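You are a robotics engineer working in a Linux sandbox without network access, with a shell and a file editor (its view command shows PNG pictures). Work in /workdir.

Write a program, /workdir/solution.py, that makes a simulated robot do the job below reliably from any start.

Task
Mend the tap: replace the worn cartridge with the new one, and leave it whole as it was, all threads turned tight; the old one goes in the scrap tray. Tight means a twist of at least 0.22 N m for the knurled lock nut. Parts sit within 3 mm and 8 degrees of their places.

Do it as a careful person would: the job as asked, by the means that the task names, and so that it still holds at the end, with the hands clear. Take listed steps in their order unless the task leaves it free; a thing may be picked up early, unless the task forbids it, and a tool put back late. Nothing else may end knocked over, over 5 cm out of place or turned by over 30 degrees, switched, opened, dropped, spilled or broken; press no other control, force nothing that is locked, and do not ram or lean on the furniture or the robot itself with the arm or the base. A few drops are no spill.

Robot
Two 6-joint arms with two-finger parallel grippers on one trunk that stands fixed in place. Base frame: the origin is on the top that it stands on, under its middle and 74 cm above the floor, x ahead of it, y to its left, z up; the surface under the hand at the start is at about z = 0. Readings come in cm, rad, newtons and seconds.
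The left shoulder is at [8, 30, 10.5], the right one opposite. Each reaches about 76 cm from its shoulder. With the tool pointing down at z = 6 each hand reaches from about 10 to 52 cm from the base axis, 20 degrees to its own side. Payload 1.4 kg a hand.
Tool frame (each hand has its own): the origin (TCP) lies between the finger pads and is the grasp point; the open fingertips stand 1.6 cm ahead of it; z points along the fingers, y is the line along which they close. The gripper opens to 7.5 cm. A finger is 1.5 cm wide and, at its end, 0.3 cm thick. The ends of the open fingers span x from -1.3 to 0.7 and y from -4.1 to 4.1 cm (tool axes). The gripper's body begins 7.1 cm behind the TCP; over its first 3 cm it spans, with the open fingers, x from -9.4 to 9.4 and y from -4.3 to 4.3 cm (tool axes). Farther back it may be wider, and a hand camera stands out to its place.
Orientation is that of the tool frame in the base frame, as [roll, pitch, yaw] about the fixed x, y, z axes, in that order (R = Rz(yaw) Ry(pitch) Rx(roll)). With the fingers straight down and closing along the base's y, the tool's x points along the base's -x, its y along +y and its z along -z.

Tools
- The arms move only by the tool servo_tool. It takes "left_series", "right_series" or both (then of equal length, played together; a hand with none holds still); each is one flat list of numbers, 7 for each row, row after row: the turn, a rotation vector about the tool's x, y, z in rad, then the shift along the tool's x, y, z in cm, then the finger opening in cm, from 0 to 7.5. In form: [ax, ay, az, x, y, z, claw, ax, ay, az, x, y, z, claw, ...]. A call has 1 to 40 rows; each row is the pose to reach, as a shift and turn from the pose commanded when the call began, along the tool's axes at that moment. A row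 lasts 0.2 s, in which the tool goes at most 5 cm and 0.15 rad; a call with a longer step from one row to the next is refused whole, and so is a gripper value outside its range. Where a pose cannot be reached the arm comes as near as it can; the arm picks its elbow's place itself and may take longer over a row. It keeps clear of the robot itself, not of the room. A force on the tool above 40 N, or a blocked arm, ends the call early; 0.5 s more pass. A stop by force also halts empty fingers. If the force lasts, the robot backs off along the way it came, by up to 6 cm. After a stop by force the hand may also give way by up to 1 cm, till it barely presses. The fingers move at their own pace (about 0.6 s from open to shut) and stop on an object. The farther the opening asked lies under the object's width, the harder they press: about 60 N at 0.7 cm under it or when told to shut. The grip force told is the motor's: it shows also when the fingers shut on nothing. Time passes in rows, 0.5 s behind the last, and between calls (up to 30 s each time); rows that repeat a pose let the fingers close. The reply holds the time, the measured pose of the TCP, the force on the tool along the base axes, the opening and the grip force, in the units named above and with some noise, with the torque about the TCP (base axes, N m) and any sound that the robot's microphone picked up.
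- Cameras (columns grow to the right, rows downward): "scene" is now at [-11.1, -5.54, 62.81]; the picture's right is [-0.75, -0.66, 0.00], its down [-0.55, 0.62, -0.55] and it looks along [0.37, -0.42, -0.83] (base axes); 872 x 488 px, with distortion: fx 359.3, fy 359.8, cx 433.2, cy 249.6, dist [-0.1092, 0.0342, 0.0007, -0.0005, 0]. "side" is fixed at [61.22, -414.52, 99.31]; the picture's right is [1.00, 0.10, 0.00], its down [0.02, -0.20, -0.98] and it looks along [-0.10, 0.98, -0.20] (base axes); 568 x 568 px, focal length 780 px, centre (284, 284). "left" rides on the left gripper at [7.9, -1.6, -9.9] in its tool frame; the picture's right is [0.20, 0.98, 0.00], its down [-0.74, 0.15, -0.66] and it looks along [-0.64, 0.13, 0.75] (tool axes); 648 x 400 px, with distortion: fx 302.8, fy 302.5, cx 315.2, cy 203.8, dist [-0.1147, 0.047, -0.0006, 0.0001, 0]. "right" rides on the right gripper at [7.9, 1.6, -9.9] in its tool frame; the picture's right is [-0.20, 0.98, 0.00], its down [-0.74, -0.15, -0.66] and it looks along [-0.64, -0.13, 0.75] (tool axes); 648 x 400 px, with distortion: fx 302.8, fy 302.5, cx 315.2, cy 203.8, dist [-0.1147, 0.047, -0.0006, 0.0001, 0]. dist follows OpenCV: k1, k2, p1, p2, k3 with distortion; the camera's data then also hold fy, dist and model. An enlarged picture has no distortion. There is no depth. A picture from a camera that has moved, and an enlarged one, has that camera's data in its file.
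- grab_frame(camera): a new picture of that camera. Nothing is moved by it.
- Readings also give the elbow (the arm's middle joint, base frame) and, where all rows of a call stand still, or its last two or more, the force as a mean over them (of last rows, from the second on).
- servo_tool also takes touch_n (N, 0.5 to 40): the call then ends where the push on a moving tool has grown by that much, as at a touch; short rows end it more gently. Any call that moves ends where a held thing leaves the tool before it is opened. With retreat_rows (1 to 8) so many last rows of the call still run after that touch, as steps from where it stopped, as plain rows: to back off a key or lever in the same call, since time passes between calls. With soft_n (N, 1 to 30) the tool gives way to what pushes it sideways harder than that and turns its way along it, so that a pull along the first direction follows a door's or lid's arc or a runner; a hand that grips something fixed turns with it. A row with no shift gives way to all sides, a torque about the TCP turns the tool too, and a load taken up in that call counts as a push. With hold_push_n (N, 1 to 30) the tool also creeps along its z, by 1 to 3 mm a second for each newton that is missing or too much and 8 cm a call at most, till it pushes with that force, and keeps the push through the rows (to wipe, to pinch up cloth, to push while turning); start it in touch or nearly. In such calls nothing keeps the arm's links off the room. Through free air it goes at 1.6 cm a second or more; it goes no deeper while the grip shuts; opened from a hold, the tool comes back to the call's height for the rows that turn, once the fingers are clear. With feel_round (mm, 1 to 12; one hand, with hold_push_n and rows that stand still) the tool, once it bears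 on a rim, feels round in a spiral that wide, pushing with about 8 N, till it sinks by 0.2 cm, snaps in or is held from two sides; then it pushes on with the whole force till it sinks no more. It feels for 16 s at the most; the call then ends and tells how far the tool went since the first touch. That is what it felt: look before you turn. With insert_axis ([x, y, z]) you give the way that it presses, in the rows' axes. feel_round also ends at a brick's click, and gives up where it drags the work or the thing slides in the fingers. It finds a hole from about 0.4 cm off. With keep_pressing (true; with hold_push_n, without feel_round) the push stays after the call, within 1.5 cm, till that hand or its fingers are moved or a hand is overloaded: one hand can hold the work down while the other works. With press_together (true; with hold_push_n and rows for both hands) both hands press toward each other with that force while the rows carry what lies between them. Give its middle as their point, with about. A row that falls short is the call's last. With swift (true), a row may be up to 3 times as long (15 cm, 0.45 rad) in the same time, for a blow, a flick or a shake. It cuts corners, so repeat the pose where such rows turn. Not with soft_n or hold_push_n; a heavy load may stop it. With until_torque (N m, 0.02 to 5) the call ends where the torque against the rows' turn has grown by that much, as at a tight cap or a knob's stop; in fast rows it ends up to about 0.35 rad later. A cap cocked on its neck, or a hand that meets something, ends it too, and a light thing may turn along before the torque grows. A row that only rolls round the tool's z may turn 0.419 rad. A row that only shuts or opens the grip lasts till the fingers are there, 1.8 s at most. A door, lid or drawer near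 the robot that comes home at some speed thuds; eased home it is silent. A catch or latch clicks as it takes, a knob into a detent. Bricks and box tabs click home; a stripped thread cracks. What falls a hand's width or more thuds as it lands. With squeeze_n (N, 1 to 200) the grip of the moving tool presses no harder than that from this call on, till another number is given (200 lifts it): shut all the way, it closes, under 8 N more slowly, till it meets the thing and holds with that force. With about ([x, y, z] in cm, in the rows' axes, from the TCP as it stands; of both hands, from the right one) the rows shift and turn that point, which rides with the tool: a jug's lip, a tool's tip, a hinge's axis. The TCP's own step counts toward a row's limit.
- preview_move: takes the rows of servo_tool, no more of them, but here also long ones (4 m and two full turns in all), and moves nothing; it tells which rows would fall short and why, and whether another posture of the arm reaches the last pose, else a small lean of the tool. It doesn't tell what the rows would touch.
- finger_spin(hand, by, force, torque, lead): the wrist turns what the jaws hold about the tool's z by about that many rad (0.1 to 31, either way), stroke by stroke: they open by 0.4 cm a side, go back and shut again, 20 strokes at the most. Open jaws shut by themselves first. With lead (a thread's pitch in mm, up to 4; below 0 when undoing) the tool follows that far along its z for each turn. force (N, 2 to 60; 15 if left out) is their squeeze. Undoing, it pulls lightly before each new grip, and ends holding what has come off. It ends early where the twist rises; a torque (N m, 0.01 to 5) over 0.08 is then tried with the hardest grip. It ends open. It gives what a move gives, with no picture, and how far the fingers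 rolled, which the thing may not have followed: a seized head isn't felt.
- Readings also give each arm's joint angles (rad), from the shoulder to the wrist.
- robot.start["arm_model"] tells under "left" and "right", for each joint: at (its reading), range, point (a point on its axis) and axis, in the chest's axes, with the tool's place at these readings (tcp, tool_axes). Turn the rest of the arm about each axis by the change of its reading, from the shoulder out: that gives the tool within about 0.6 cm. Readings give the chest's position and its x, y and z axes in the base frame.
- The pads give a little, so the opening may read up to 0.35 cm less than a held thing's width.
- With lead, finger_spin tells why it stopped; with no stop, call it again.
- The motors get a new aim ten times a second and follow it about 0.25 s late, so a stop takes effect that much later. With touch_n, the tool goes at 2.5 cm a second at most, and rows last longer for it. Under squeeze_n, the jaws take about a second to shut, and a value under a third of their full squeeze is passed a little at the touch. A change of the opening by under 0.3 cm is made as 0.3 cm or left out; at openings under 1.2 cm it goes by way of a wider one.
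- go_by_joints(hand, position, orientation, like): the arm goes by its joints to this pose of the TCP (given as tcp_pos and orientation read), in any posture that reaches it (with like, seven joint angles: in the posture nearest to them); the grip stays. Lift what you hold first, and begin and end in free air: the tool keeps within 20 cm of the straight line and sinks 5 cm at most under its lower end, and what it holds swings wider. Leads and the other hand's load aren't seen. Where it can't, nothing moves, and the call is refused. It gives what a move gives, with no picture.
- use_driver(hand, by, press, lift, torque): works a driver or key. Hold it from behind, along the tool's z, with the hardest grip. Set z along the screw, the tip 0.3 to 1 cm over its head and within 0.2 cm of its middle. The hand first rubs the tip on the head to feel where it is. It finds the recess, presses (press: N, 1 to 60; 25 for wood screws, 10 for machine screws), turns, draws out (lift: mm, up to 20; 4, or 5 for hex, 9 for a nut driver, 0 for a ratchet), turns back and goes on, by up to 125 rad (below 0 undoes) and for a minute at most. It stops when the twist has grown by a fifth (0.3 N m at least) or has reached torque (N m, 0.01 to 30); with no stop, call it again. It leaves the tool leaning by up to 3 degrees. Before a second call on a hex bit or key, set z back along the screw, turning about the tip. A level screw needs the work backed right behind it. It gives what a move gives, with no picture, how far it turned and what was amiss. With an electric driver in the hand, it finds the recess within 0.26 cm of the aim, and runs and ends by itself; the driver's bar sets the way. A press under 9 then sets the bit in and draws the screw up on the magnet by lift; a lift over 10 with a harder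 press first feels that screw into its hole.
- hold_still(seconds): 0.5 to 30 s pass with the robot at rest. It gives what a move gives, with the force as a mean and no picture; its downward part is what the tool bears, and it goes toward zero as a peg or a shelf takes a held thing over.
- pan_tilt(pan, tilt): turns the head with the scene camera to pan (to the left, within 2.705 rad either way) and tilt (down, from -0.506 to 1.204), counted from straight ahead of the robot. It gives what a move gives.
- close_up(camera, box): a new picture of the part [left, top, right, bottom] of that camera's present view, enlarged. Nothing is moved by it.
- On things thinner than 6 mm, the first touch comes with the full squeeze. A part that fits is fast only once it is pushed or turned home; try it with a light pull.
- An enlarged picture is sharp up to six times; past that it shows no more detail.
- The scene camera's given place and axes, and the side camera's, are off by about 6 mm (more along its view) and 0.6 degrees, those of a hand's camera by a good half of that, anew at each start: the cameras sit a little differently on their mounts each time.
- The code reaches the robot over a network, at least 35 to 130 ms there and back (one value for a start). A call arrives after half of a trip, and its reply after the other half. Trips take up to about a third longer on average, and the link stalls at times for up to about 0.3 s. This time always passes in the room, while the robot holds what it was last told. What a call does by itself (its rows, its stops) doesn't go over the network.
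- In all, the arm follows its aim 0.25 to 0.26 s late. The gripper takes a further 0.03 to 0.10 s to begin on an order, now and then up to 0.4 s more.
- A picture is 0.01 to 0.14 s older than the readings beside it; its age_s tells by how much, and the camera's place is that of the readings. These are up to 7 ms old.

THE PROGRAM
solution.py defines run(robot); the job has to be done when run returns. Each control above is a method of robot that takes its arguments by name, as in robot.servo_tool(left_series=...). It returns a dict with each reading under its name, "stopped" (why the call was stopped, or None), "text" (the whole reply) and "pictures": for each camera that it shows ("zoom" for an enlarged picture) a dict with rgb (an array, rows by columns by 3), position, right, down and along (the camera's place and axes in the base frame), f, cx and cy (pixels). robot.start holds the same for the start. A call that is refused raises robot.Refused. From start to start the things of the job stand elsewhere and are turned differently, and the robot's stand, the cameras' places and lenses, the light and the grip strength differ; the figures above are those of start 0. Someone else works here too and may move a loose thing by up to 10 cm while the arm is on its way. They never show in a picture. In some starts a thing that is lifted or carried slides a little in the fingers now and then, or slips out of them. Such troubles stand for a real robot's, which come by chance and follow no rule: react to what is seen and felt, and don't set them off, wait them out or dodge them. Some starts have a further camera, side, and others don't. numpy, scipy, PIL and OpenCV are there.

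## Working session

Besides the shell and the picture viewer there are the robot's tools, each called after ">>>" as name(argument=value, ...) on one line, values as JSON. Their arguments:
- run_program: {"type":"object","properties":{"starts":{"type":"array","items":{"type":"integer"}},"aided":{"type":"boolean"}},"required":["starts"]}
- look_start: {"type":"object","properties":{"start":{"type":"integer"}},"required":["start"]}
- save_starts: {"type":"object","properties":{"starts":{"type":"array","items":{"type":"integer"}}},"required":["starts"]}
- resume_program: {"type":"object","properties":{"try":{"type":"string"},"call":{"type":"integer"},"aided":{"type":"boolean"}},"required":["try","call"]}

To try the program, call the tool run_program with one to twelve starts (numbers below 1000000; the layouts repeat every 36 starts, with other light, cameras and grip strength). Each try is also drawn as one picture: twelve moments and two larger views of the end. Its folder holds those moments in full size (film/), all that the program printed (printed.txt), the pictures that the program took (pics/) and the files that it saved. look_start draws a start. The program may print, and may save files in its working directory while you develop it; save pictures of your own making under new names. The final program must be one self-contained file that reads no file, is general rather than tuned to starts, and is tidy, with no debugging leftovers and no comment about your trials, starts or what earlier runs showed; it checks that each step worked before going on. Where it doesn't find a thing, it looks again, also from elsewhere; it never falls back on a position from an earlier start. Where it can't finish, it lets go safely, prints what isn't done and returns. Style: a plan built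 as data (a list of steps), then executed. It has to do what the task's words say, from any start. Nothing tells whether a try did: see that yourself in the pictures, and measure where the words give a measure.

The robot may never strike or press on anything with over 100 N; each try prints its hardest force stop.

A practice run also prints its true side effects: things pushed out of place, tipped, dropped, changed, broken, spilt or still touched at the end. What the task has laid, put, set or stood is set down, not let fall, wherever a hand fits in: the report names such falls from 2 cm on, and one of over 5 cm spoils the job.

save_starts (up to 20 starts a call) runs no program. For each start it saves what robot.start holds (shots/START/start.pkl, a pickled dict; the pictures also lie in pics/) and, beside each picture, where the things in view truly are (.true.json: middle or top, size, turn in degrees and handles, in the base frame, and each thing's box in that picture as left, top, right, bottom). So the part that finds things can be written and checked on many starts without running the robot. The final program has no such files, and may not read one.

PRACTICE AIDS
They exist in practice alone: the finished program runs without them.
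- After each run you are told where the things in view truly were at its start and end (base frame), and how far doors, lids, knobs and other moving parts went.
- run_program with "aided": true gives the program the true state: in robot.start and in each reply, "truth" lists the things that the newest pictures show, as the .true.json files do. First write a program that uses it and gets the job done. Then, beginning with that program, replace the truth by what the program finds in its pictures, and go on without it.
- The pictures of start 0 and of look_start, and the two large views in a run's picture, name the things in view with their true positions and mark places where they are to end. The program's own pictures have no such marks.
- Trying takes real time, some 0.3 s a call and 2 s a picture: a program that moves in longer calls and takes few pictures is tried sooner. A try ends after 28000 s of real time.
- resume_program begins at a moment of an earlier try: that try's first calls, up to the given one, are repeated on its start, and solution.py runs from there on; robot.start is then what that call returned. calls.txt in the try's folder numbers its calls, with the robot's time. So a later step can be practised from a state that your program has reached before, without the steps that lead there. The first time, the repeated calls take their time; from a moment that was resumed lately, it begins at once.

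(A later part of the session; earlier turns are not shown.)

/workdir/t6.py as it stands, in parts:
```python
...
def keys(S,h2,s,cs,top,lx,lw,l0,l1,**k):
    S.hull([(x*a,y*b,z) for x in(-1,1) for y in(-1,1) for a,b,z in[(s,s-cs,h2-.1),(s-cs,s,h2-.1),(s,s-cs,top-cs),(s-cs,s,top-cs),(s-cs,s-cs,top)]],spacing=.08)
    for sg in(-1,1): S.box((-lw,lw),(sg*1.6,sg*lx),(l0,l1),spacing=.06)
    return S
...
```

View /workdir/runs/028_start84/film.png

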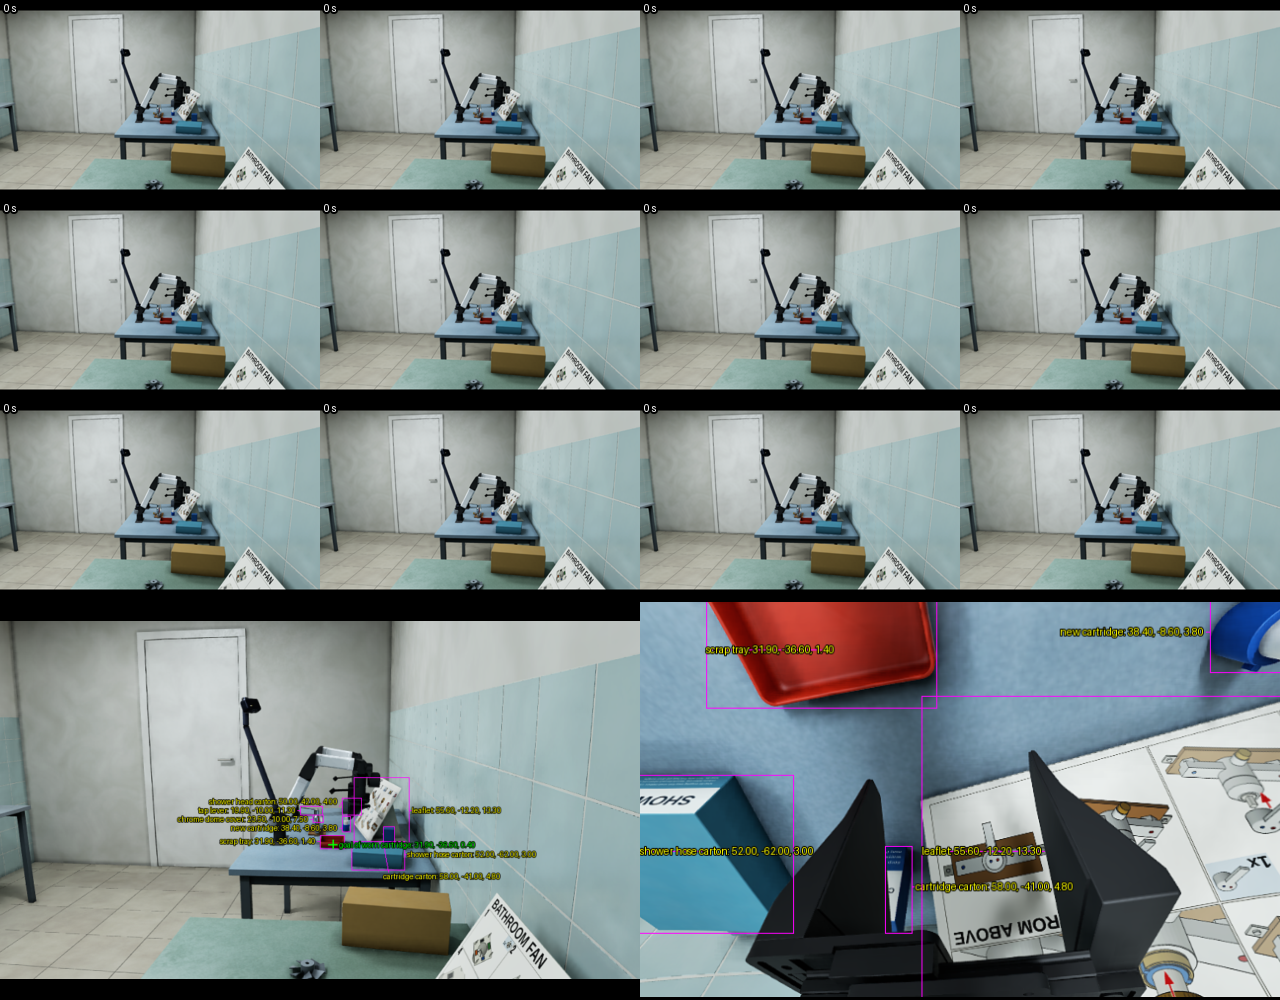

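View /workdir/runs/028_start84/pics/000_scene.png

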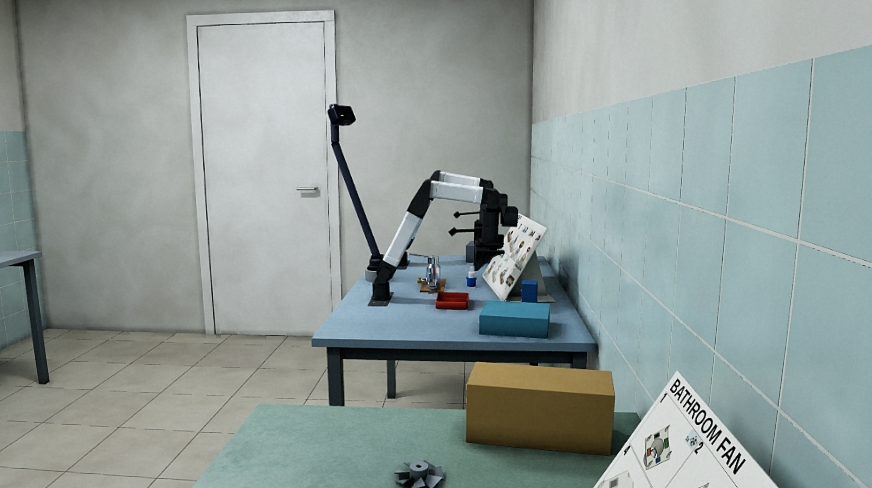

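```bash
cd /workdir && cat runs/028_start84/pics/000_scene.json; echo; cat runs/028_start85/pics/000_scene.json; echo; ls shots | tr '\n' ' '; grep -n "pan_tilt\|head" src/*.py
```

```text
{"position": [37.65, -241.29, 56.84], "right": [0.998, 0.0634, 0.0], "down": [0.0113, -0.1786, -0.9839], "along": [-0.0624, 0.9819, -0.1789], "f": 612.1, "cx": 433.2, "cy": 249.6, "fy": 612.9, "dist": [-0.1092, 0.0342, 0.0007, -0.0005, 0], "model": "radial", "age_s": 0.087}
{"position": [-12.5, -4.63, 61.37], "right": [-0.7977, -0.6031, 0.0], "down": [-0.5621, 0.7435, -0.3624], "along": [0.2185, -0.2891, -0.932], "f": 333.7, "cx": 433.2, "cy": 249.6, "fy": 334.1, "dist": [-0.1092, 0.0342, 0.0007, -0.0005, 0], "model": "radial", "age_s": 0.03}
0 1 10 11 12 13 14 15 16 17 18 19 2 3 4 5 6 7 8 9 src/b_parts.py:114:def head_rest(part):
src/b_parts.py:120:    return np.array([UP, head_rest(part), *side_rests(part)])
src/d_scene.py:159:    rows = np.vstack(rows + [[(*head_rest(part), HEAD_COST)]])
src/f_work.py:87:        """The head's pole, the arms' feet and the idle hand."""
src/g_handle.py:98:        """Pictures of the scene camera, with the head turned this way and that and the arm elsewhere."""
src/g_handle.py:103:                self.robot.pan_tilt(pan=pan, tilt=1.05)
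```

>>> save_starts(starts=[84,85,108,109,110,111,112,113,114,115,116,117,118,119,120,121,122,123,124,125])

```text
shots/84: start.pkl, pics/000_scene.true.json, pics/000_right.true.json, pics/000_left.true.json, pics/000_side.true.json
shots/85: start.pkl, pics/000_scene.true.json, pics/000_right.true.json, pics/000_left.true.json, pics/000_side.true.json
shots/108: start.pkl, pics/000_scene.true.json, pics/000_right.true.json, pics/000_left.true.json
shots/109: start.pkl, pics/000_scene.true.json, pics/000_right.true.json, pics/000_left.true.json, pics/000_side.true.json
shots/110: start.pkl, pics/000_scene.true.json, pics/000_right.true.json, pics/000_left.true.json, pics/000_side.true.json
shots/111: start.pkl, pics/000_scene.true.json, pics/000_right.true.json, pics/000_left.true.json, pics/000_side.true.json
shots/112: start.pkl, pics/000_scene.true.json, pics/000_right.true.json, pics/000_left.true.json, pics/000_side.true.json
shots/113: start.pkl, pics/000_scene.true.json, pics/000_right.true.json, pics/000_left.true.json, pics/000_side.true.json
shots/114: start.pkl, pics/000_scene.true.json, pics/000_right.true.json, pics/000_left.true.json, pics/000_side.true.json
shots/115: start.pkl, pics/000_scene.true.json, pics/000_right.true.json, pics/000_left.true.json, pics/000_side.true.json
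shots/116: start.pkl, pics/000_scene.true.json, pics/000_right.true.json, pics/000_left.true.json, pics/000_side.true.json
shots/117: start.pkl, pics/000_scene.true.json, pics/000_right.true.json, pics/000_left.true.json
shots/118: start.pkl, pics/000_scene.true.json, pics/000_right.true.json, pics/000_left.true.json, pics/000_side.true.json
shots/119: start.pkl, pics/000_scene.true.json, pics/000_right.true.json, pics/000_left.true.json, pics/000_side.true.json
shots/120: start.pkl, pics/000_scene.true.json, pics/000_right.true.json, pics/000_left.true.json
shots/121: start.pkl, pics/000_scene.true.json, pics/000_right.true.json, pics/000_left.true.json, pics/000_side.true.json
shots/122: start.pkl, pics/000_scene.true.json, pics/000_right.true.json, pics/000_left.true.json, pics/000_side.true.json
shots/123: start.pkl, pics/000_scene.true.json, pics/000_right.true.json, pics/000_left.true.json, pics/000_side.true.json
shots/124: start.pkl, pics/000_scene.true.json, pics/000_right.true.json, pics/000_left.true.json, pics/000_side.true.json
shots/125: start.pkl, pics/000_scene.true.json, pics/000_right.true.json, pics/000_left.true.json, pics/000_side.true.json
```

```bash
cd /workdir && cat > cams.py <<'E'
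import pickle,glob,numpy as np,sys
for d in sorted(glob.glob('shots/*'),key=lambda s:int(s.split('/')[1])):
    n=int(d.split('/')[1])
    if len(sys.argv)>1 and n<int(sys.argv[1]): continue
    s=pickle.load(open(d+'/start.pkl','rb')); p=s['pictures']['scene']
    side=s['pictures'].get('side')
    print(n,n%36,np.round(p['position']),np.round(p['along'],2),round(p['f']),p['rgb'].shape[:2],[k for k in s if 'head' in k],'side',None if side is None else (np.round(side['position']),round(side['f'])))
E
python3 cams.py
```

```text
0 0 [-11.  -6.  63.] [ 0.37 -0.42 -0.83] 359 (488, 872) ['head pan, tilt'] side (array([  61., -415.,   99.]), 780)
1 1 [-9. -1. 62.] [ 0.49 -0.09 -0.87] 418 (488, 872) ['head pan, tilt'] side (array([  46., -264.,  142.]), 780)
2 2 [-12.  -4.  62.] [ 0.26 -0.29 -0.92] 363 (488, 872) ['head pan, tilt'] side (array([  59., -339.,  142.]), 780)
3 3 [-9. -2. 62.] [ 0.48 -0.16 -0.86] 351 (488, 872) ['head pan, tilt'] side None
4 4 [-10.  -5.  63.] [ 0.46 -0.4  -0.79] 330 (488, 872) ['head pan, tilt'] side (array([  49., -246.,  107.]), 780)
5 5 [-11.  -6.  64.] [ 0.39 -0.51 -0.77] 372 (488, 872) ['head pan, tilt'] side (array([  51., -178.,  147.]), 780)
6 6 [-10.  -5.  63.] [ 0.43 -0.43 -0.8 ] 377 (488, 872) ['head pan, tilt'] side None
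7 7 [-9. -4. 64.] [ 0.57 -0.34 -0.75] 331 (488, 872) ['head pan, tilt'] side (array([  29., -176.,  102.]), 780)
8 8 [-10.  -3.  63.] [ 0.46 -0.25 -0.85] 358 (488, 872) ['head pan, tilt'] side (array([  48., -180.,  142.]), 780)
9 9 [-10.  -6.  64.] [ 0.44 -0.44 -0.78] 333 (488, 872) ['head pan, tilt'] side None
10 10 [-12.  -6.  63.] [ 0.33 -0.46 -0.82] 335 (488, 872) ['head pan, tilt'] side (array([  15., -172.,   62.]), 780)
11 11 [-8. -1. 64.] [ 0.63 -0.12 -0.77] 420 (488, 872) ['head pan, tilt'] side (array([  29., -285.,   69.]), 780)
12 12 [-9. -3. 63.] [ 0.48 -0.22 -0.85] 361 (488, 872) ['head pan, tilt'] side (array([  53., -298.,   61.]), 780)
13 13 [-11.  -6.  63.] [ 0.36 -0.42 -0.83] 404 (488, 872) ['head pan, tilt'] side (array([  55., -245.,   99.]), 780)
14 14 [-10.  -2.  62.] [ 0.45 -0.18 -0.88] 348 (488, 872) ['head pan, tilt'] side (array([  57., -178.,  146.]), 780)
15 15 [-10.  -6.  64.] [ 0.46 -0.44 -0.77] 350 (488, 872) ['head pan, tilt'] side (array([  58., -211.,   94.]), 780)
16 16 [-12.  -6.  63.] [ 0.3  -0.43 -0.85] 328 (488, 872) ['head pan, tilt'] side (array([  62., -235.,  125.]), 780)
17 17 [-9. -5. 64.] [ 0.53 -0.42 -0.73] 337 (488, 872) ['head pan, tilt'] side (array([  53., -217.,   72.]), 780)
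18 18 [-10.  -1.  61.] [ 0.36 -0.03 -0.93] 331 (488, 872) ['head pan, tilt'] side (array([  -5., -285.,  149.]), 780)
19 19 [-9. -2. 63.] [ 0.51 -0.17 -0.84] 349 (488, 872) ['head pan, tilt'] side (array([ 19.,  63., 155.]), 780)
84 12 [  38. -241.   57.] [-0.06  0.98 -0.18] 612 (488, 872) [] side (array([ -49., -361.,   83.]), 780)
85 13 [-12.  -5.  61.] [ 0.22 -0.29 -0.93] 334 (488, 872) ['head pan, tilt'] side (array([  33., -200.,   45.]), 780)
108 0 [-10.  -3.  62.] [ 0.46 -0.2  -0.87] 342 (488, 872) ['head pan, tilt'] side None
109 1 [-11.  -5.  62.] [ 0.32 -0.35 -0.88] 380 (488, 872) ['head pan, tilt'] side (array([  47., -195.,   78.]), 780)
110 2 [-11.  -6.  63.] [ 0.38 -0.42 -0.83] 448 (488, 872) ['head pan, tilt'] side (array([  51., -338.,  135.]), 780)
111 3 [-10.  -5.  63.] [ 0.44 -0.35 -0.83] 382 (488, 872) ['head pan, tilt'] side (array([  44., -239.,   91.]), 780)
112 4 [-11.  -5.  63.] [ 0.41 -0.41 -0.82] 368 (488, 872) ['head pan, tilt'] side (array([ -20., -140.,   53.]), 780)
113 5 [-12.  -5.  62.] [ 0.32 -0.36 -0.88] 379 (488, 872) ['head pan, tilt'] side (array([  17., -172.,  107.]), 780)
114 6 [-9. -3. 63.] [ 0.5  -0.19 -0.85] 368 (488, 872) ['head pan, tilt'] side (array([  57., -417.,   95.]), 780)
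115 7 [-10.  -5.  63.] [ 0.47 -0.35 -0.81] 432 (488, 872) ['head pan, tilt'] side (array([  45., -211.,   49.]), 780)
116 8 [-13.  -6.  62.] [ 0.24 -0.42 -0.87] 392 (488, 872) ['head pan, tilt'] side (array([ -37., -169.,   94.]), 780)
117 9 [-10.  -5.  64.] [ 0.49 -0.42 -0.76] 388 (488, 872) ['head pan, tilt'] side None
118 10 [-10.  -4.  63.] [ 0.49 -0.34 -0.81] 399 (488, 872) ['head pan, tilt'] side (array([  17., -158.,   99.]), 780)
119 11 [-10.  -2.  62.] [ 0.37 -0.13 -0.92] 328 (488, 872) ['head pan, tilt'] side (array([  24., -186.,   55.]), 780)
120 12 [-12.  -5.  62.] [ 0.3  -0.31 -0.9 ] 350 (488, 872) ['head pan, tilt'] side None
121 13 [-10.  -5.  63.] [ 0.44 -0.4  -0.8 ] 335 (488, 872) ['head pan, tilt'] side (array([  41., -188.,  101.]), 780)
122 14 [-11.  -5.  62.] [ 0.32 -0.33 -0.89] 348 (488, 872) ['head pan, tilt'] side (array([  37., -246.,   78.]), 780)
123 15 [-9. -2. 63.] [ 0.49 -0.18 -0.85] 406 (488, 872) ['head pan, tilt'] side (array([  34., -181.,  113.]), 780)
124 16 [-9. -2. 63.] [ 0.56 -0.19 -0.81] 451 (488, 872) ['head pan, tilt'] side (array([   1., -208.,   71.]), 780)
125 17 [-11.  -6.  64.] [ 0.38 -0.5  -0.78] 402 (488, 872) ['head pan, tilt'] side (array([  58., -228.,  149.]), 780)
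```

>>> save_starts(starts=[144,145,146,147,148,149,150,151,152,153,154,155,156,157,158,159,160,161,162,163])

```text
shots/144: start.pkl, pics/000_scene.true.json, pics/000_right.true.json, pics/000_left.true.json, pics/000_side.true.json
shots/145: start.pkl, pics/000_scene.true.json, pics/000_right.true.json, pics/000_left.true.json, pics/000_side.true.json
shots/146: start.pkl, pics/000_scene.true.json, pics/000_right.true.json, pics/000_left.true.json, pics/000_side.true.json
shots/147: start.pkl, pics/000_scene.true.json, pics/000_right.true.json, pics/000_left.true.json, pics/000_side.true.json
shots/148: start.pkl, pics/000_scene.true.json, pics/000_right.true.json, pics/000_left.true.json, pics/000_side.true.json
shots/149: start.pkl, pics/000_scene.true.json, pics/000_right.true.json, pics/000_left.true.json, pics/000_side.true.json
shots/150: start.pkl, pics/000_scene.true.json, pics/000_right.true.json, pics/000_left.true.json, pics/000_side.true.json
shots/151: start.pkl, pics/000_scene.true.json, pics/000_right.true.json, pics/000_left.true.json, pics/000_side.true.json
shots/152: start.pkl, pics/000_scene.true.json, pics/000_right.true.json, pics/000_left.true.json, pics/000_side.true.json
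shots/153: start.pkl, pics/000_scene.true.json, pics/000_right.true.json, pics/000_left.true.json, pics/000_side.true.json
shots/154: start.pkl, pics/000_scene.true.json, pics/000_right.true.json, pics/000_left.true.json, pics/000_side.true.json
shots/155: start.pkl, pics/000_scene.true.json, pics/000_right.true.json, pics/000_left.true.json, pics/000_side.true.json
shots/156: start.pkl, pics/000_scene.true.json, pics/000_right.true.json, pics/000_left.true.json, pics/000_side.true.json
shots/157: start.pkl, pics/000_scene.true.json, pics/000_right.true.json, pics/000_left.true.json, pics/000_side.true.json
shots/158: start.pkl, pics/000_scene.true.json, pics/000_right.true.json, pics/000_left.true.json, pics/000_side.true.json
shots/159: start.pkl, pics/000_scene.true.json, pics/000_right.true.json, pics/000_left.true.json, pics/000_side.true.json
shots/160: start.pkl, pics/000_scene.true.json, pics/000_right.true.json, pics/000_left.true.json, pics/000_side.true.json
shots/161: start.pkl, pics/000_scene.true.json, pics/000_right.true.json, pics/000_left.true.json, pics/000_side.true.json
shots/162: start.pkl, pics/000_scene.true.json, pics/000_right.true.json, pics/000_left.true.json
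shots/163: start.pkl, pics/000_scene.true.json, pics/000_right.true.json, pics/000_left.true.json, pics/000_side.true.json
```

>>> save_starts(starts=[3600,3601,3602,3603,3604,3605,3606,3607,3608,3609,3610,3611,3612,3613,3614,3615,3616,3617,3618,3619])

```text
shots/3600: start.pkl, pics/000_scene.true.json, pics/000_right.true.json, pics/000_left.true.json, pics/000_side.true.json
shots/3601: start.pkl, pics/000_scene.true.json, pics/000_right.true.json, pics/000_left.true.json, pics/000_side.true.json
shots/3602: start.pkl, pics/000_scene.true.json, pics/000_right.true.json, pics/000_left.true.json, pics/000_side.true.json
shots/3603: start.pkl, pics/000_scene.true.json, pics/000_right.true.json, pics/000_left.true.json, pics/000_side.true.json
shots/3604: start.pkl, pics/000_scene.true.json, pics/000_right.true.json, pics/000_left.true.json, pics/000_side.true.json
shots/3605: start.pkl, pics/000_scene.true.json, pics/000_right.true.json, pics/000_left.true.json, pics/000_side.true.json
shots/3606: start.pkl, pics/000_scene.true.json, pics/000_right.true.json, pics/000_left.true.json, pics/000_side.true.json
shots/3607: start.pkl, pics/000_scene.true.json, pics/000_right.true.json, pics/000_left.true.json, pics/000_side.true.json
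shots/3608: start.pkl, pics/000_scene.true.json, pics/000_right.true.json, pics/000_left.true.json, pics/000_side.true.json
shots/3609: start.pkl, pics/000_scene.true.json, pics/000_right.true.json, pics/000_left.true.json, pics/000_side.true.json
shots/3610: start.pkl, pics/000_scene.true.json, pics/000_right.true.json, pics/000_left.true.json, pics/000_side.true.json
shots/3611: start.pkl, pics/000_scene.true.json, pics/000_right.true.json, pics/000_left.true.json, pics/000_side.true.json
shots/3612: start.pkl, pics/000_scene.true.json, pics/000_right.true.json, pics/000_left.true.json
shots/3613: start.pkl, pics/000_scene.true.json, pics/000_right.true.json, pics/000_left.true.json, pics/000_side.true.json
shots/3614: start.pkl, pics/000_scene.true.json, pics/000_right.true.json, pics/000_left.true.json, pics/000_side.true.json
shots/3615: start.pkl, pics/000_scene.true.json, pics/000_right.true.json, pics/000_left.true.json, pics/000_side.true.json
shots/3616: start.pkl, pics/000_scene.true.json, pics/000_right.true.json, pics/000_left.true.json, pics/000_side.true.json
shots/3617: start.pkl, pics/000_scene.true.json, pics/000_right.true.json, pics/000_left.true.json, pics/000_side.true.json
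shots/3618: start.pkl, pics/000_scene.true.json, pics/000_right.true.json, pics/000_left.true.json, pics/000_side.true.json
shots/3619: start.pkl, pics/000_scene.true.json, pics/000_right.true.json, pics/000_left.true.json, pics/000_side.true.json
```

>>> save_starts(starts=[720000,720001,720002,720003,720004,720005,720006,720007,720008,720009,720010,720011,720012,720013,720014,720015,720016,720017,720018,720019])

```text
shots/720000: start.pkl, pics/000_scene.true.json, pics/000_right.true.json, pics/000_left.true.json, pics/000_side.true.json
shots/720001: start.pkl, pics/000_scene.true.json, pics/000_right.true.json, pics/000_left.true.json, pics/000_side.true.json
shots/720002: start.pkl, pics/000_scene.true.json, pics/000_right.true.json, pics/000_left.true.json, pics/000_side.true.json
shots/720003: start.pkl, pics/000_scene.true.json, pics/000_right.true.json, pics/000_left.true.json, pics/000_side.true.json
shots/720004: start.pkl, pics/000_scene.true.json, pics/000_right.true.json, pics/000_left.true.json, pics/000_side.true.json
shots/720005: start.pkl, pics/000_scene.true.json, pics/000_right.true.json, pics/000_left.true.json, pics/000_side.true.json
shots/720006: start.pkl, pics/000_scene.true.json, pics/000_right.true.json, pics/000_left.true.json, pics/000_side.true.json
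shots/720007: start.pkl, pics/000_scene.true.json, pics/000_right.true.json, pics/000_left.true.json, pics/000_side.true.json
shots/720008: start.pkl, pics/000_scene.true.json, pics/000_right.true.json, pics/000_left.true.json, pics/000_side.true.json
shots/720009: start.pkl, pics/000_scene.true.json, pics/000_right.true.json, pics/000_left.true.json, pics/000_side.true.json
shots/720010: start.pkl, pics/000_scene.true.json, pics/000_right.true.json, pics/000_left.true.json, pics/000_side.true.json
shots/720011: start.pkl, pics/000_scene.true.json, pics/000_right.true.json, pics/000_left.true.json, pics/000_side.true.json
shots/720012: start.pkl, pics/000_scene.true.json, pics/000_right.true.json, pics/000_left.true.json, pics/000_side.true.json
shots/720013: start.pkl, pics/000_scene.true.json, pics/000_right.true.json, pics/000_left.true.json, pics/000_side.true.json
shots/720014: start.pkl, pics/000_scene.true.json, pics/000_right.true.json, pics/000_left.true.json, pics/000_side.true.json
shots/720015: start.pkl, pics/000_scene.true.json, pics/000_right.true.json, pics/000_left.true.json, pics/000_side.true.json
shots/720016: start.pkl, pics/000_scene.true.json, pics/000_right.true.json, pics/000_left.true.json, pics/000_side.true.json
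shots/720017: start.pkl, pics/000_scene.true.json, pics/000_right.true.json, pics/000_left.true.json, pics/000_side.true.json
shots/720018: start.pkl, pics/000_scene.true.json, pics/000_right.true.json, pics/000_left.true.json, pics/000_side.true.json
shots/720019: start.pkl, pics/000_scene.true.json, pics/000_right.true.json, pics/000_left.true.json, pics/000_side.true.json
```

```bash
cd /workdir && python3 cams.py 144 | awk '!/head pan/' ; python3 cams.py 144 | wc -l; python3 - <<'E'
import pickle,glob,numpy as np
rows=[]
for d in sorted(glob.glob('shots/*'),key=lambda s:int(s.split('/')[1])):
    s=pickle.load(open(d+'/start.pkl','rb')); n=int(d.split('/')[1])
    r=s['pictures']['right']
    rows.append((n,tuple(sorted(s.keys())),r['rgb'].shape,round(r['f']),np.round(s['right_tcp_pos']),np.round(s['left_tcp_pos']),np.round(r['position']),s['chest position']))
import collections
print(collections.Counter(r[1] for r in rows).most_common())
print(collections.Counter(r[2] for r in rows), min(r[3] for r in rows), max(r[3] for r in rows))
print(collections.Counter((tuple(r[4]),tuple(r[5])) for r in rows))
print(collections.Counter((tuple(r[6])) for r in rows))
print(collections.Counter((tuple(r[7])) for r in rows))
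E
```

```text
3605 5 [ -82. -189.   64.] [ 0.51  0.82 -0.26] 612 (488, 872) [] side (array([  53., -222.,   74.]), 780)
720005 5 [  37. -163.  147.] [-0.09  0.7  -0.71] 612 (488, 872) [] side (array([-115., -231.,   62.]), 780)
720014 14 [-102. -310.  134.] [ 0.38  0.85 -0.35] 612 (488, 872) [] side (array([  25., -187.,   81.]), 780)
60
[(('arm_model', 'chest axes', 'chest position', 'head pan, tilt', 'left_elbow', 'left_finger_force', 'left_ft_torque', 'left_gripper_width', 'left_joint angles', 'left_orientation', 'left_tcp_pos', 'left_wrist_force', 'pictures', 'right_elbow', 'right_finger_force', 'right_ft_torque', 'right_gripper_width', 'right_joint angles', 'right_orientation', 'right_tcp_pos', 'right_wrist_force', 'stopped', 'text', 'time'), 96), (('arm_model', 'chest axes', 'chest position', 'left_elbow', 'left_finger_force', 'left_ft_torque', 'left_gripper_width', 'left_joint angles', 'left_orientation', 'left_tcp_pos', 'left_wrist_force', 'pictures', 'right_elbow', 'right_finger_force', 'right_ft_torque', 'right_gripper_width', 'right_joint angles', 'right_orientation', 'right_tcp_pos', 'right_wrist_force', 'stopped', 'text', 'time'), 4)]
Counter({(400, 648, 3): 100}) 303 303
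Counter({((np.float64(40.0), np.float64(-30.0), np.float64(13.0)), (np.float64(40.0), np.float64(30.0), np.float64(13.0))): 58, ((np.float64(40.0), np.float64(-30.0), np.float64(13.0)), (np.float64(40.0), np.float64(30.0), np.float64(12.0))): 21, ((np.float64(39.0), np.float64(-22.0), np.float64(13.0)), (np.float64(40.0), np.float64(30.0), np.float64(13.0))): 11, ((np.float64(40.0), np.float64(-30.0), np.float64(13.0)), (np.float64(40.0), np.float64(30.0), np.float64(11.0))): 10})
Counter({(np.float64(32.0), np.float64(-28.0), np.float64(23.0)): 89, (np.float64(31.0), np.float64(-20.0), np.float64(23.0)): 11})
Counter({(0.0, 0.0, 10.5): 10, (-0.0, -0.01, 10.5): 9, (0.0, 0.0, 10.51): 4, (-0.0, 0.01, 10.49): 4, (0.0, 0.01, 10.5): 3, (0.01, -0.0, 10.49): 3, (-0.01, -0.01, 10.49): 3, (0.0, 0.0, 10.49): 3, (-0.0, -0.02, 10.49): 2, (-0.0, 0.02, 10.49): 2, (-0.01, 0.02, 10.51): 2, (0.01, 0.02, 10.5): 2, (-0.02, -0.01, 10.5): 2, (0.01, 0.01, 10.5): 2, (-0.01, -0.0, 10.5): 2, (0.0, -0.01, 10.49): 2, (0.01, 0.01, 10.49): 2, (-0.01, 0.01, 10.5): 2, (0.02, -0.01, 10.5): 2, (0.01, 0.0, 10.5): 2, (0.01, -0.01, 10.51): 2, (0.01, 0.01, 10.48): 2, (-0.0, 0.02, 10.48): 1, (-0.01, 0.02, 10.5): 1, (0.01, -0.01, 10.5): 1, (0.01, 0.01, 10.52): 1, (0.0, 0.02, 10.51): 1, (-0.0, 0.02, 10.53): 1, (-0.02, -0.0, 10.5): 1, (-0.0, -0.02, 10.5): 1, (0.0, 0.01, 10.48): 1, (-0.0, 0.01, 10.52): 1, (0.01, -0.01, 10.52): 1, (-0.02, 0.01, 10.5): 1, (-0.01, 0.01, 10.49): 1, (0.0, -0.01, 10.51): 1, (-0.01, -0.0, 10.51): 1, (0.02, 0.0, 10.49): 1, (-0.01, 0.02, 10.49): 1, (0.02, -0.0, 10.5): 1, (-0.02, -0.01, 10.49): 1, (0.0, 0.01, 10.51): 1, (-0.0, -0.0, 10.48): 1, (-0.01, -0.02, 10.48): 1, (-0.03, 0.02, 10.49): 1, (0.01, 0.0, 10.48): 1, (-0.01, 0.01, 10.52): 1, (0.01, 0.0, 10.52): 1, (0.03, -0.0, 10.51): 1, (-0.01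, -0.01, 10.52): 1, (0.01, -0.02, 10.51): 1, (0.0, -0.0, 10.52): 1, (-0.01, -0.01, 10.51): 1, (0.01, -0.01, 10.49): 1, (-0.03, -0.0, 10.51): 1})
```

```bash
cd /workdir && cat src/c_see.py
```

```text
# ---------------------------------------------------------------- the tap's board

def board_outline(eye, spacing=0.3):
    """Points, tangents and outward directions along the board's silhouette, in the tap's frame."""
    a, b, low, high = BOARD
    corners = np.array([(a, b), (-a, b), (-a, -b), (a, -b), (a, b)])
    rows = []
    for p, q in zip(corners[:-1], corners[1:]):
        along = unit(q - p)
        out = np.array([along[1], -along[0]])
        z = low if (eye[:2] - p) @ out > 0 else high
        rows += [np.r_[p + t * (q - p), z, along, 0, out, 0]
                 for t in np.linspace(0.04, 0.96, int(np.abs(q - p).round().max() / spacing))]
    return np.split(np.array(rows), 3, axis=1)


def find_dots(shot, point, colour):
    """Centres of the red (colour 0) or blue (colour 2) spots that are as large as a dot at point."""
    image = shot.image
    excess = image[..., colour] - image[..., 1 - colour // 2]
    strength = excess / (2 * image[..., colour] - excess + 30)
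    count, labels, stats, _ = cv2.connectedComponentsWithStats((strength > 0.36).astype(np.uint8))
    area = shot.scale_at(point) ** 2
    centres = []
    for i in range(1, count):
        x, y, w, h, size = stats[i]
        corners = np.array([(x, y), (x + w, y + h)])
        if 0.1 * area < size < 1.3 * area and size > 0.5 * w * h and shot.within(corners, 3).all():
            box = np.s_[y - 2:y + h + 2, x - 2:x + w + 2]
            weight = np.clip(1.6 * excess[box] / np.median(excess[box][labels[box] == i]) - 0.4, 0, 1)
            moments = cv2.moments(weight.astype(np.float32))
            centres.append((x - 2 + moments["m10"] / moments["m00"], y - 2 + moments["m01"] / moments["m00"]))
    return np.array(centres).reshape(-1, 2)


def with_dots(marks, shot, pose, points, dots, reach):
    """Adds to marks (points, targets, normals, weights) the dots that lie within reach pixels of their points."""
    for point, found in zip(points, dots):
        gaps = np.linalg.norm(found - shot.project(pose @ point), axis=1)
        if len(gaps) and gaps.min() < reach:
            extra = [point] * 2, [found[gaps.argmin()]] * 2, np.eye(2), [30.0] * 2
            marks = [np.concatenate(pair) for pair in zip(marks, extra)]
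    return marks


def board_marks(shot, warmth, pose, width):
    """Pairs the board's outline with the edges between wood and bench."""
    points, tangents, _ = board_outline(pose.inv() @ shot.pose.p)
    pixels, normals = shot.normals(pose @ points, tangents @ pose.R.T)
    offsets, clear = nearest_edges(warmth, pixels, -normals, width, levels=(20, -6))
    return points, pixels - offsets[:, None] * normals, normals, clear * shot.within(pixels, 4)


def sight_board(shot, guess, spreads, reach):
    """Fits the tap's board and dots; guess may be reach cm off. Returns a Fit."""
    warmth = shot.image[..., 0] - shot.image[..., 2]
    dots = [find_dots(shot, guess @ point, colour) for point, colour in zip(BODY_DOTS, (0, 2))]
    points, _, out = board_outline(guess.inv() @ shot.pose.p, 0.8)
    steps = np.arange(-reach, reach + 0.01, 0.25)
    shifts = np.array([(x, y, 0) for x in steps for y in steps])[:, None]
    sign = np.clip(warmth / 15, -1, 1)
    trials = []
    for yaw in np.arange(-2, 3) * 0.015 * reach:
        turned = guess.nudged(np.r_[yaw * UP, 0, 0, 0])
        inner, outer = (shot.project(turned @ (points + d * out) + shifts) for d in (-0.35, 0.35))
        scores = (np.minimum(sample(sign, inner), -sample(sign, outer)).clip(0) * shot.within(inner)).sum(1)
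        trials.append((scores.max(), turned.shifted(shifts[scores.argmax(), 0])))
    pose = max(trials, key=lambda trial: trial[0])[1]
    for width in np.maximum(np.array([0.6, 0.3, 0.15, 0.1]) * shot.scale_at(pose.p), 1.2):
        marks = with_dots(board_marks(shot, warmth, pose, width), shot, pose, BODY_DOTS, dots, 3 * width)
        pose, information, miss = solve_pose(shot, pose, *marks, (guess, np.eye(3), spreads), width / 4)
    weights = marks[3] * (np.abs(miss) < 0.3 * width + 0.5)
    return Fit(pose, information, weights.sum() / 300)


# ---------------------------------------------------------------- the fingers

def sight_fingers(shot, opening):
    """Where the tool's frame lies, from its fingers' outline; shot is placed in the supposed frame."""
    rows = []
    for side in (-1, 1):
        corners = (FINGER_OUTLINE + [0, opening / 2, 0]) * [1, side, 1]
        for a, b, count in zip(corners[:-1], corners[1:], (12, 3, 6, 6, 10)):
            rows += [np.r_[a + t * (b - a), -side * unit(b - a)] for t in np.linspace(0.2, 0.8, count)]
    points, tangents = np.split(np.array(rows), 2, axis=1)
    pixels, normals = shot.normals(points, tangents)
    scale = shot.scale_at(np.zeros(3))
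    steps = np.arange(-0.9, 0.91, 0.04) * scale
    shifts = np.array([(x, y) for x in steps for y in steps])[:, None]
    light = np.minimum(shot.image.max(axis=2), 90)
    contrast = sample(light, pixels + shifts + 0.1 * scale * normals) - sample(light, pixels + shifts - 0.1 * scale * normals)
    pose = Pose(p=shot.pose.R[:, :2] @ shifts[contrast.sum(axis=1).argmax(), 0] / scale)
    for width in np.array([0.15, 0.08, 0.05]) * scale:
        pixels, normals = shot.normals(pose @ points, tangents @ pose.R.T)
        offsets, clear = nearest_edges(shot.image, pixels, normals, width)
        prior = Pose(), np.eye(3), [0.003] * 3 + [0.3] * 3
        pose, information, miss = solve_pose(shot, pose, points, pixels + offsets[:, None] * normals, normals,
                                             clear, prior, width / 4)
    return Fit(pose, information, np.mean(clear * (np.abs(miss) < 0.03 * scale)))


# ---------------------------------------------------------------- parts

def edge_field(shot, blur):
    """Per pixel, how much an edge there runs along or across, as the cosine and sine of twice its angle."""
    smooth = cv2.GaussianBlur(shot.image, (0, 0), 0.8)
    gx, gy = (cv2.Sobel(smooth, cv2.CV_32F, k, 1 - k) / 8 for k in (1, 0))
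    xx, yy, xy = (gx * gx).sum(axis=2), (gy * gy).sum(axis=2), (gx * gy).sum(axis=2)
    return cv2.GaussianBlur(np.dstack([xx - yy, 2 * xy]) / (xx + yy + 6.0 ** 2)[..., None], (0, 0), blur)


def in_view(shot, points, screens):
    """Which points lie in the picture and behind none of the screens (placed solids)."""
    shown = shot.within(shot.project(points), 3)
    for place, screen in screens:
        shown &= ~screen.hides(place.inv() @ points, place.inv() @ shot.pose.p)
    return shown


def seen_outline(shot, solid, pose, screens):
    points, tangents = solid.outline(pose.inv() @ shot.pose.p)
    shown = in_view(shot, pose @ points, screens)
    return points[shown], tangents[shown]


def right_colour(shot, part, pose, screens):
    points = pose @ part.filling
    shown = in_view(shot, points, screens)
    return np.sum(coloured(sample(shot.image, shot.project(points)), part.colour) & shown) > 0.2 * shown.sum()


def edge_scores(shot, field, pose, outline, shifts):
    """How well the outline follows edges, for each shift of the pose."""
    points, tangents = pose @ outline[0], outline[1] @ pose.R.T
    if len(points) < 10:
        return np.zeros(len(shifts))
    normals = shot.normals(points, tangents)[1]
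    doubled = np.c_[normals[:, 0] ** 2 - normals[:, 1] ** 2, 2 * normals[:, 0] * normals[:, 1]]
    return np.sum(sample(field, shot.project(points + shifts[:, None])) * doubled, axis=2).mean(axis=1)


def best_shift(shot, solid, pose, screens, axes, reach, depths):
    """The pose, shifted along two axes and in depth, at which the outline follows edges best."""
    steps = np.linspace(-reach, reach, 17)
    shifts = np.array([(a, b, depth) for a in steps for b in steps for depth in depths])
    shifts = shifts @ np.vstack([axes, unit(pose.p - shot.pose.p)])
    field = edge_field(shot, max(0.075 * reach * shot.scale_at(pose.p), 0.6))
    outline = [rows[::2] for rows in seen_outline(shot, solid, pose, screens)]
    return pose.shifted(shifts[edge_scores(shot, field, pose, outline, shifts).argmax()])


def refine(shot, part, pose, prior, screens, widths, solid=None):
    """Draws the part's outline onto the nearest edges; widths (cm) say how far these may be."""
    dots = [find_dots(shot, pose @ point, colour) for point, colour in zip(part.dots, (0, 2))]
    for width in np.maximum(np.array(widths) * shot.scale_at(pose.p), 0.9):
        points, tangents = seen_outline(shot, solid or part.solid, pose, screens)
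        if len(points) < 20:
            return Fit(pose, np.eye(6), 0.0)
        pixels, normals = shot.normals(pose @ points, tangents @ pose.R.T)
        offsets, clear = nearest_edges(shot.image, pixels, normals, width)
        marks = points, pixels + offsets[:, None] * normals, normals, clear
        marks = with_dots(marks, shot, pose, part.dots, dots, 5 * width)
        pose, information, miss = solve_pose(shot, pose, *marks, prior, width / 2)
    return Fit(pose, information, np.average(np.minimum(marks[3], 1) * (np.abs(miss) < width),
                                             weights=np.maximum(marks[3] / 3, 1)))


def likely_turns(shot, pose, screens):
    """The cartridge's pose, turned about its axis to where the edges of lugs and stem show best."""
    field = edge_field(shot, max(0.025 * shot.scale_at(pose.p), 0.6))
    turned = [pose @ upright(yaw) for yaw in np.radians(np.arange(-90, 90, 3))]
    outlines = [seen_outline(shot, CARTRIDGE_KEYS, p, screens + [(pose, CARTRIDGE_BODY)]) for p in turned]
    scores = np.array([edge_scores(shot, field, p, outline, np.zeros((1, 3)))[0] * len(outline[0])
                       for p, outline in zip(turned, outlines)])
    peaks = np.flatnonzero((scores >= np.roll(scores, 1)) & (scores >= np.roll(scores, -1)))
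    return [turned[i] for i in peaks[np.argsort(-scores[peaks])][:4]]


def fit_part(shot, part, guess, axes, spreads, screens, reach=0.6):
    """Fits a part near guess; spreads say how far it may turn about and shift along the axes."""
    solid = CARTRIDGE_BODY if part.keyed else part.solid
    free = min(spreads[3:]) > 0.5
    loosest = shot.pose.R.T[:2] if free else axes.T[np.argsort(spreads[3:])[1:]]
    pose = best_shift(shot, solid, guess, screens, loosest, reach, np.arange(-3, 4) * 0.4 if free else [0])
    fit = refine(shot, part, pose, (guess, axes, spreads), screens, (0.2, 0.12, 0.07, 0.04, 0.03), solid)
    return fit_keys(shot, part, fit, axes, spreads, screens)


def fit_keys(shot, part, fit, axes, spreads, screens):
    """Completes the fit of a cartridge's body by its turn."""
    if not part.keyed or fit.support < 0.3:
        return fit
    fits = [refine(shot, part, pose, (pose, axes, spreads), screens, (0.05, 0.03, 0.025))
            for pose in likely_turns(shot, fit.pose, screens)]
    return max(fits, key=lambda fit: fit.support)


def surroundings(part, pose, margin):
    """The corners of the space that a close-up of the part should show."""
    corners = corners_of((-1, 1), (-1, 1), (0, 1)) * [part.radius + margin, part.radius + margin, part.height]
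    return pose @ np.vstack([corners] + [(-5.5, 0, 3)] * (part is LEVER))


def close_up(robot, camera, shot, points):
    """An enlarged picture of the part of shot that shows these points."""
    pixels = shot.project(points)
    low, high = pixels.min(axis=0), pixels.max(axis=0)
    half = shot.size / 2 * np.clip(np.max((high - low) / shot.size), 0.17, 0.98)
    middle = np.clip((low + high) / 2, half + 1, shot.size - half - 1)
    box = np.r_[middle - half, middle + half].round().tolist()
    return Shot(robot.close_up(camera=camera, box=box)["pictures"]["zoom"], shot.gain)


# ---------------------------------------------------------------- parts that lie any way up

EYES = sphere(200)


@functools.cache
def sketches(part):
    """For each of EYES, points (from the part's middle) and tangents spread along the outline seen from there."""
    rows = []
    for eye in EYES:
        points, tangents = part.solid.outline(part.middle + 20 * eye)
        apart = np.unique(np.round(points / 0.3), axis=0, return_index=True)[1]
        rows.append(np.c_[points - part.middle, tangents][np.resize(np.random.default_rng(0).permutation(apart), 56)])
    return np.array(rows)


@functools.cache
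def attitudes(part):
    """Rotations in which the part may lie, and how likely each is."""
    ups = [(up, 1.0) for up in flat_rests(part)]
    if part is LEVER:
        rows = [(rot(yaw * UP) @ turn_between(up, UP), weight) for up, weight in ups + [(up, 0.85) for up in sphere(50)]
                for yaw in np.radians(np.arange(0, 360, 7.5))]
    else:
        rows = [(turn_between(UP, axis), weight) for axis, weight in ups + [(axis, 0.85) for axis in sphere(350)]]
    return [np.array(column) for column in zip(*rows)]


def edge_maps(shot, wanted):
    """For each of eight directions, how near a wanted pixel with an edge of that direction is."""
    field = edge_field(shot, 0.5) * wanted[..., None]
    maps = [np.maximum(field @ np.float32(way[:2]), 0) ** 2 for way in circle(8)]
    maps = np.array([cv2.GaussianBlur(widened(strength, 2), (0, 0), 1.2) for strength in maps])
    return maps - 0.6 * maps.mean(axis=0)


def match_sketches(shot, part, maps, place):
    """The poses of the part, lying on about this point, whose outlines follow the edges best; with their scores."""
    turns, weights = attitudes(part)
    centres = place - (turns[:, 2] @ (part.corners - part.middle).T).min(axis=1)[:, None] * UP
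    eyes = np.einsum("oij,oi->oj", turns, unit(shot.pose.p - centres))
    rows, back = sketches(part)[np.argmax(eyes @ EYES.T, axis=1)], turns.transpose(0, 2, 1)
    pixels, normals = shot.normals(rows[..., :3] @ back + centres[:, None], rows[..., 3:] @ back)
    origin, pitch = shot.project(centres.mean(axis=0)), 0.22 * shot.scale_at(centres.mean(axis=0))
    half, slack = 40, 7
    steps = pitch * np.arange(-half - slack, half + slack + 1)
    grid = origin + np.stack(np.meshgrid(steps, steps), -1)
    patches = np.array([sample(strength, grid) for strength in maps]) * shot.within(grid)
    windows = sliding_window_view(patches, (2 * slack + 1,) * 2, axis=(1, 2))
    ways = np.round(np.arctan2(normals[..., 1], normals[..., 0]) * 8 / np.pi).astype(int) % 8
    cells = np.clip(np.round((pixels - origin) / pitch).astype(int), -half, half) + half
    scores = sum(windows[way, row, column] for way, column, row in zip(ways.T, *cells.T))
    best = scores.max(axis=(1, 2)) * weights * (1 - 0.02 * place[2])
    for i in np.argsort(-best)[:6]:
        shift = np.array(np.unravel_index(scores[i].argmax(), scores[i].shape))[::-1] - slack
        centre = shot.at_height(shot.project(centres[i]) + pitch * shift, centres[i, 2])[0]
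        yield best[i], Pose(turns[i], centre - turns[i] @ part.middle)


def likely_poses(shot, part, places, screens):
    """Poses in which the part may lie on one of the places, in groups by where they show; the likeliest first."""
    place, fingers = screens[0]
    free = widened(shot.covered([place @ piece for piece in fingers.pieces]), 3) == 0
    colour = free & (coloured(shot.image, part.colour) | ((shot.image.min(axis=2) > 120) & (part is NEW)))
    maps, off_colour = edge_maps(shot, widened(colour, 3) * free), np.float32(distance_transform_edt(~colour))
    pixels = shot.project(places + 1.5 * UP)
    near = shot.within(pixels) & (sample(off_colour, pixels) < [2 * shot.scale_at(place) for place in places])
    groups = []
    for _, pose in sorted((match for place in places[near] for match in match_sketches(shot, part, maps, place)),
                          key=lambda match: -match[0])[:300]:
        way = unit(pose @ part.middle - shot.pose.p)
        group = next((group for group in groups
                      if np.linalg.norm(np.cross(way, group[0] @ part.middle - shot.pose.p)) < 2.5), None)
        if group is None:
            if len(groups) < 5 and right_colour(shot, part, pose, screens):
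                groups.append([pose])
        elif len(group) < 8 and not any(alike(part, pose, other) for other in group):
            group.append(pose)
    return groups


def alike(part, a, b):
    turned = np.linalg.norm((a.R - b.R)[:, 0 if part is LEVER else 2:])
    return turned < 0.45 and np.linalg.norm(a @ part.middle - b @ part.middle) < 1.0


def fit_lying(shot, zoom, part, guess, screens):
    """Fits the part from a rough guess in shot, then in its close-up; what is mostly hidden gets little support."""
    spreads = [0.2] * 3 + [1] * 3
    pose = refine(shot, part, guess, (guess, np.eye(3), spreads), screens, (0.3, 0.18)).pose
    fit = refine(zoom, part, pose, (pose, np.eye(3), spreads), screens, (0.2, 0.12, 0.07, 0.04, 0.03))
    fit = fit_keys(zoom, part, fit, np.eye(3), spreads, screens)
    shown = in_view(zoom, fit.pose @ part.filling, screens).mean()
    return fit._replace(support=fit.support * min(0.3 + shown, 1) * right_colour(zoom, part, fit.pose, screens))


def agreed(part, first, second):
    """Those fits in two sightings that the other sighting bears out, with the support that both give."""
    for own, other in ((first, second), (second, first)):
        for fit in own.fits:
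            prior = fit.pose, np.eye(3), [0.001] * 3 + [0.5] * 3
            check = refine(other.shot, part, fit.pose, prior, other.screens, (0.3, 0.15, 0.08, 0.05))
            if np.linalg.norm(check.pose.p - fit.pose.p) < 1.2:
                yield fit._replace(support=np.sqrt(fit.support * check.support))
```

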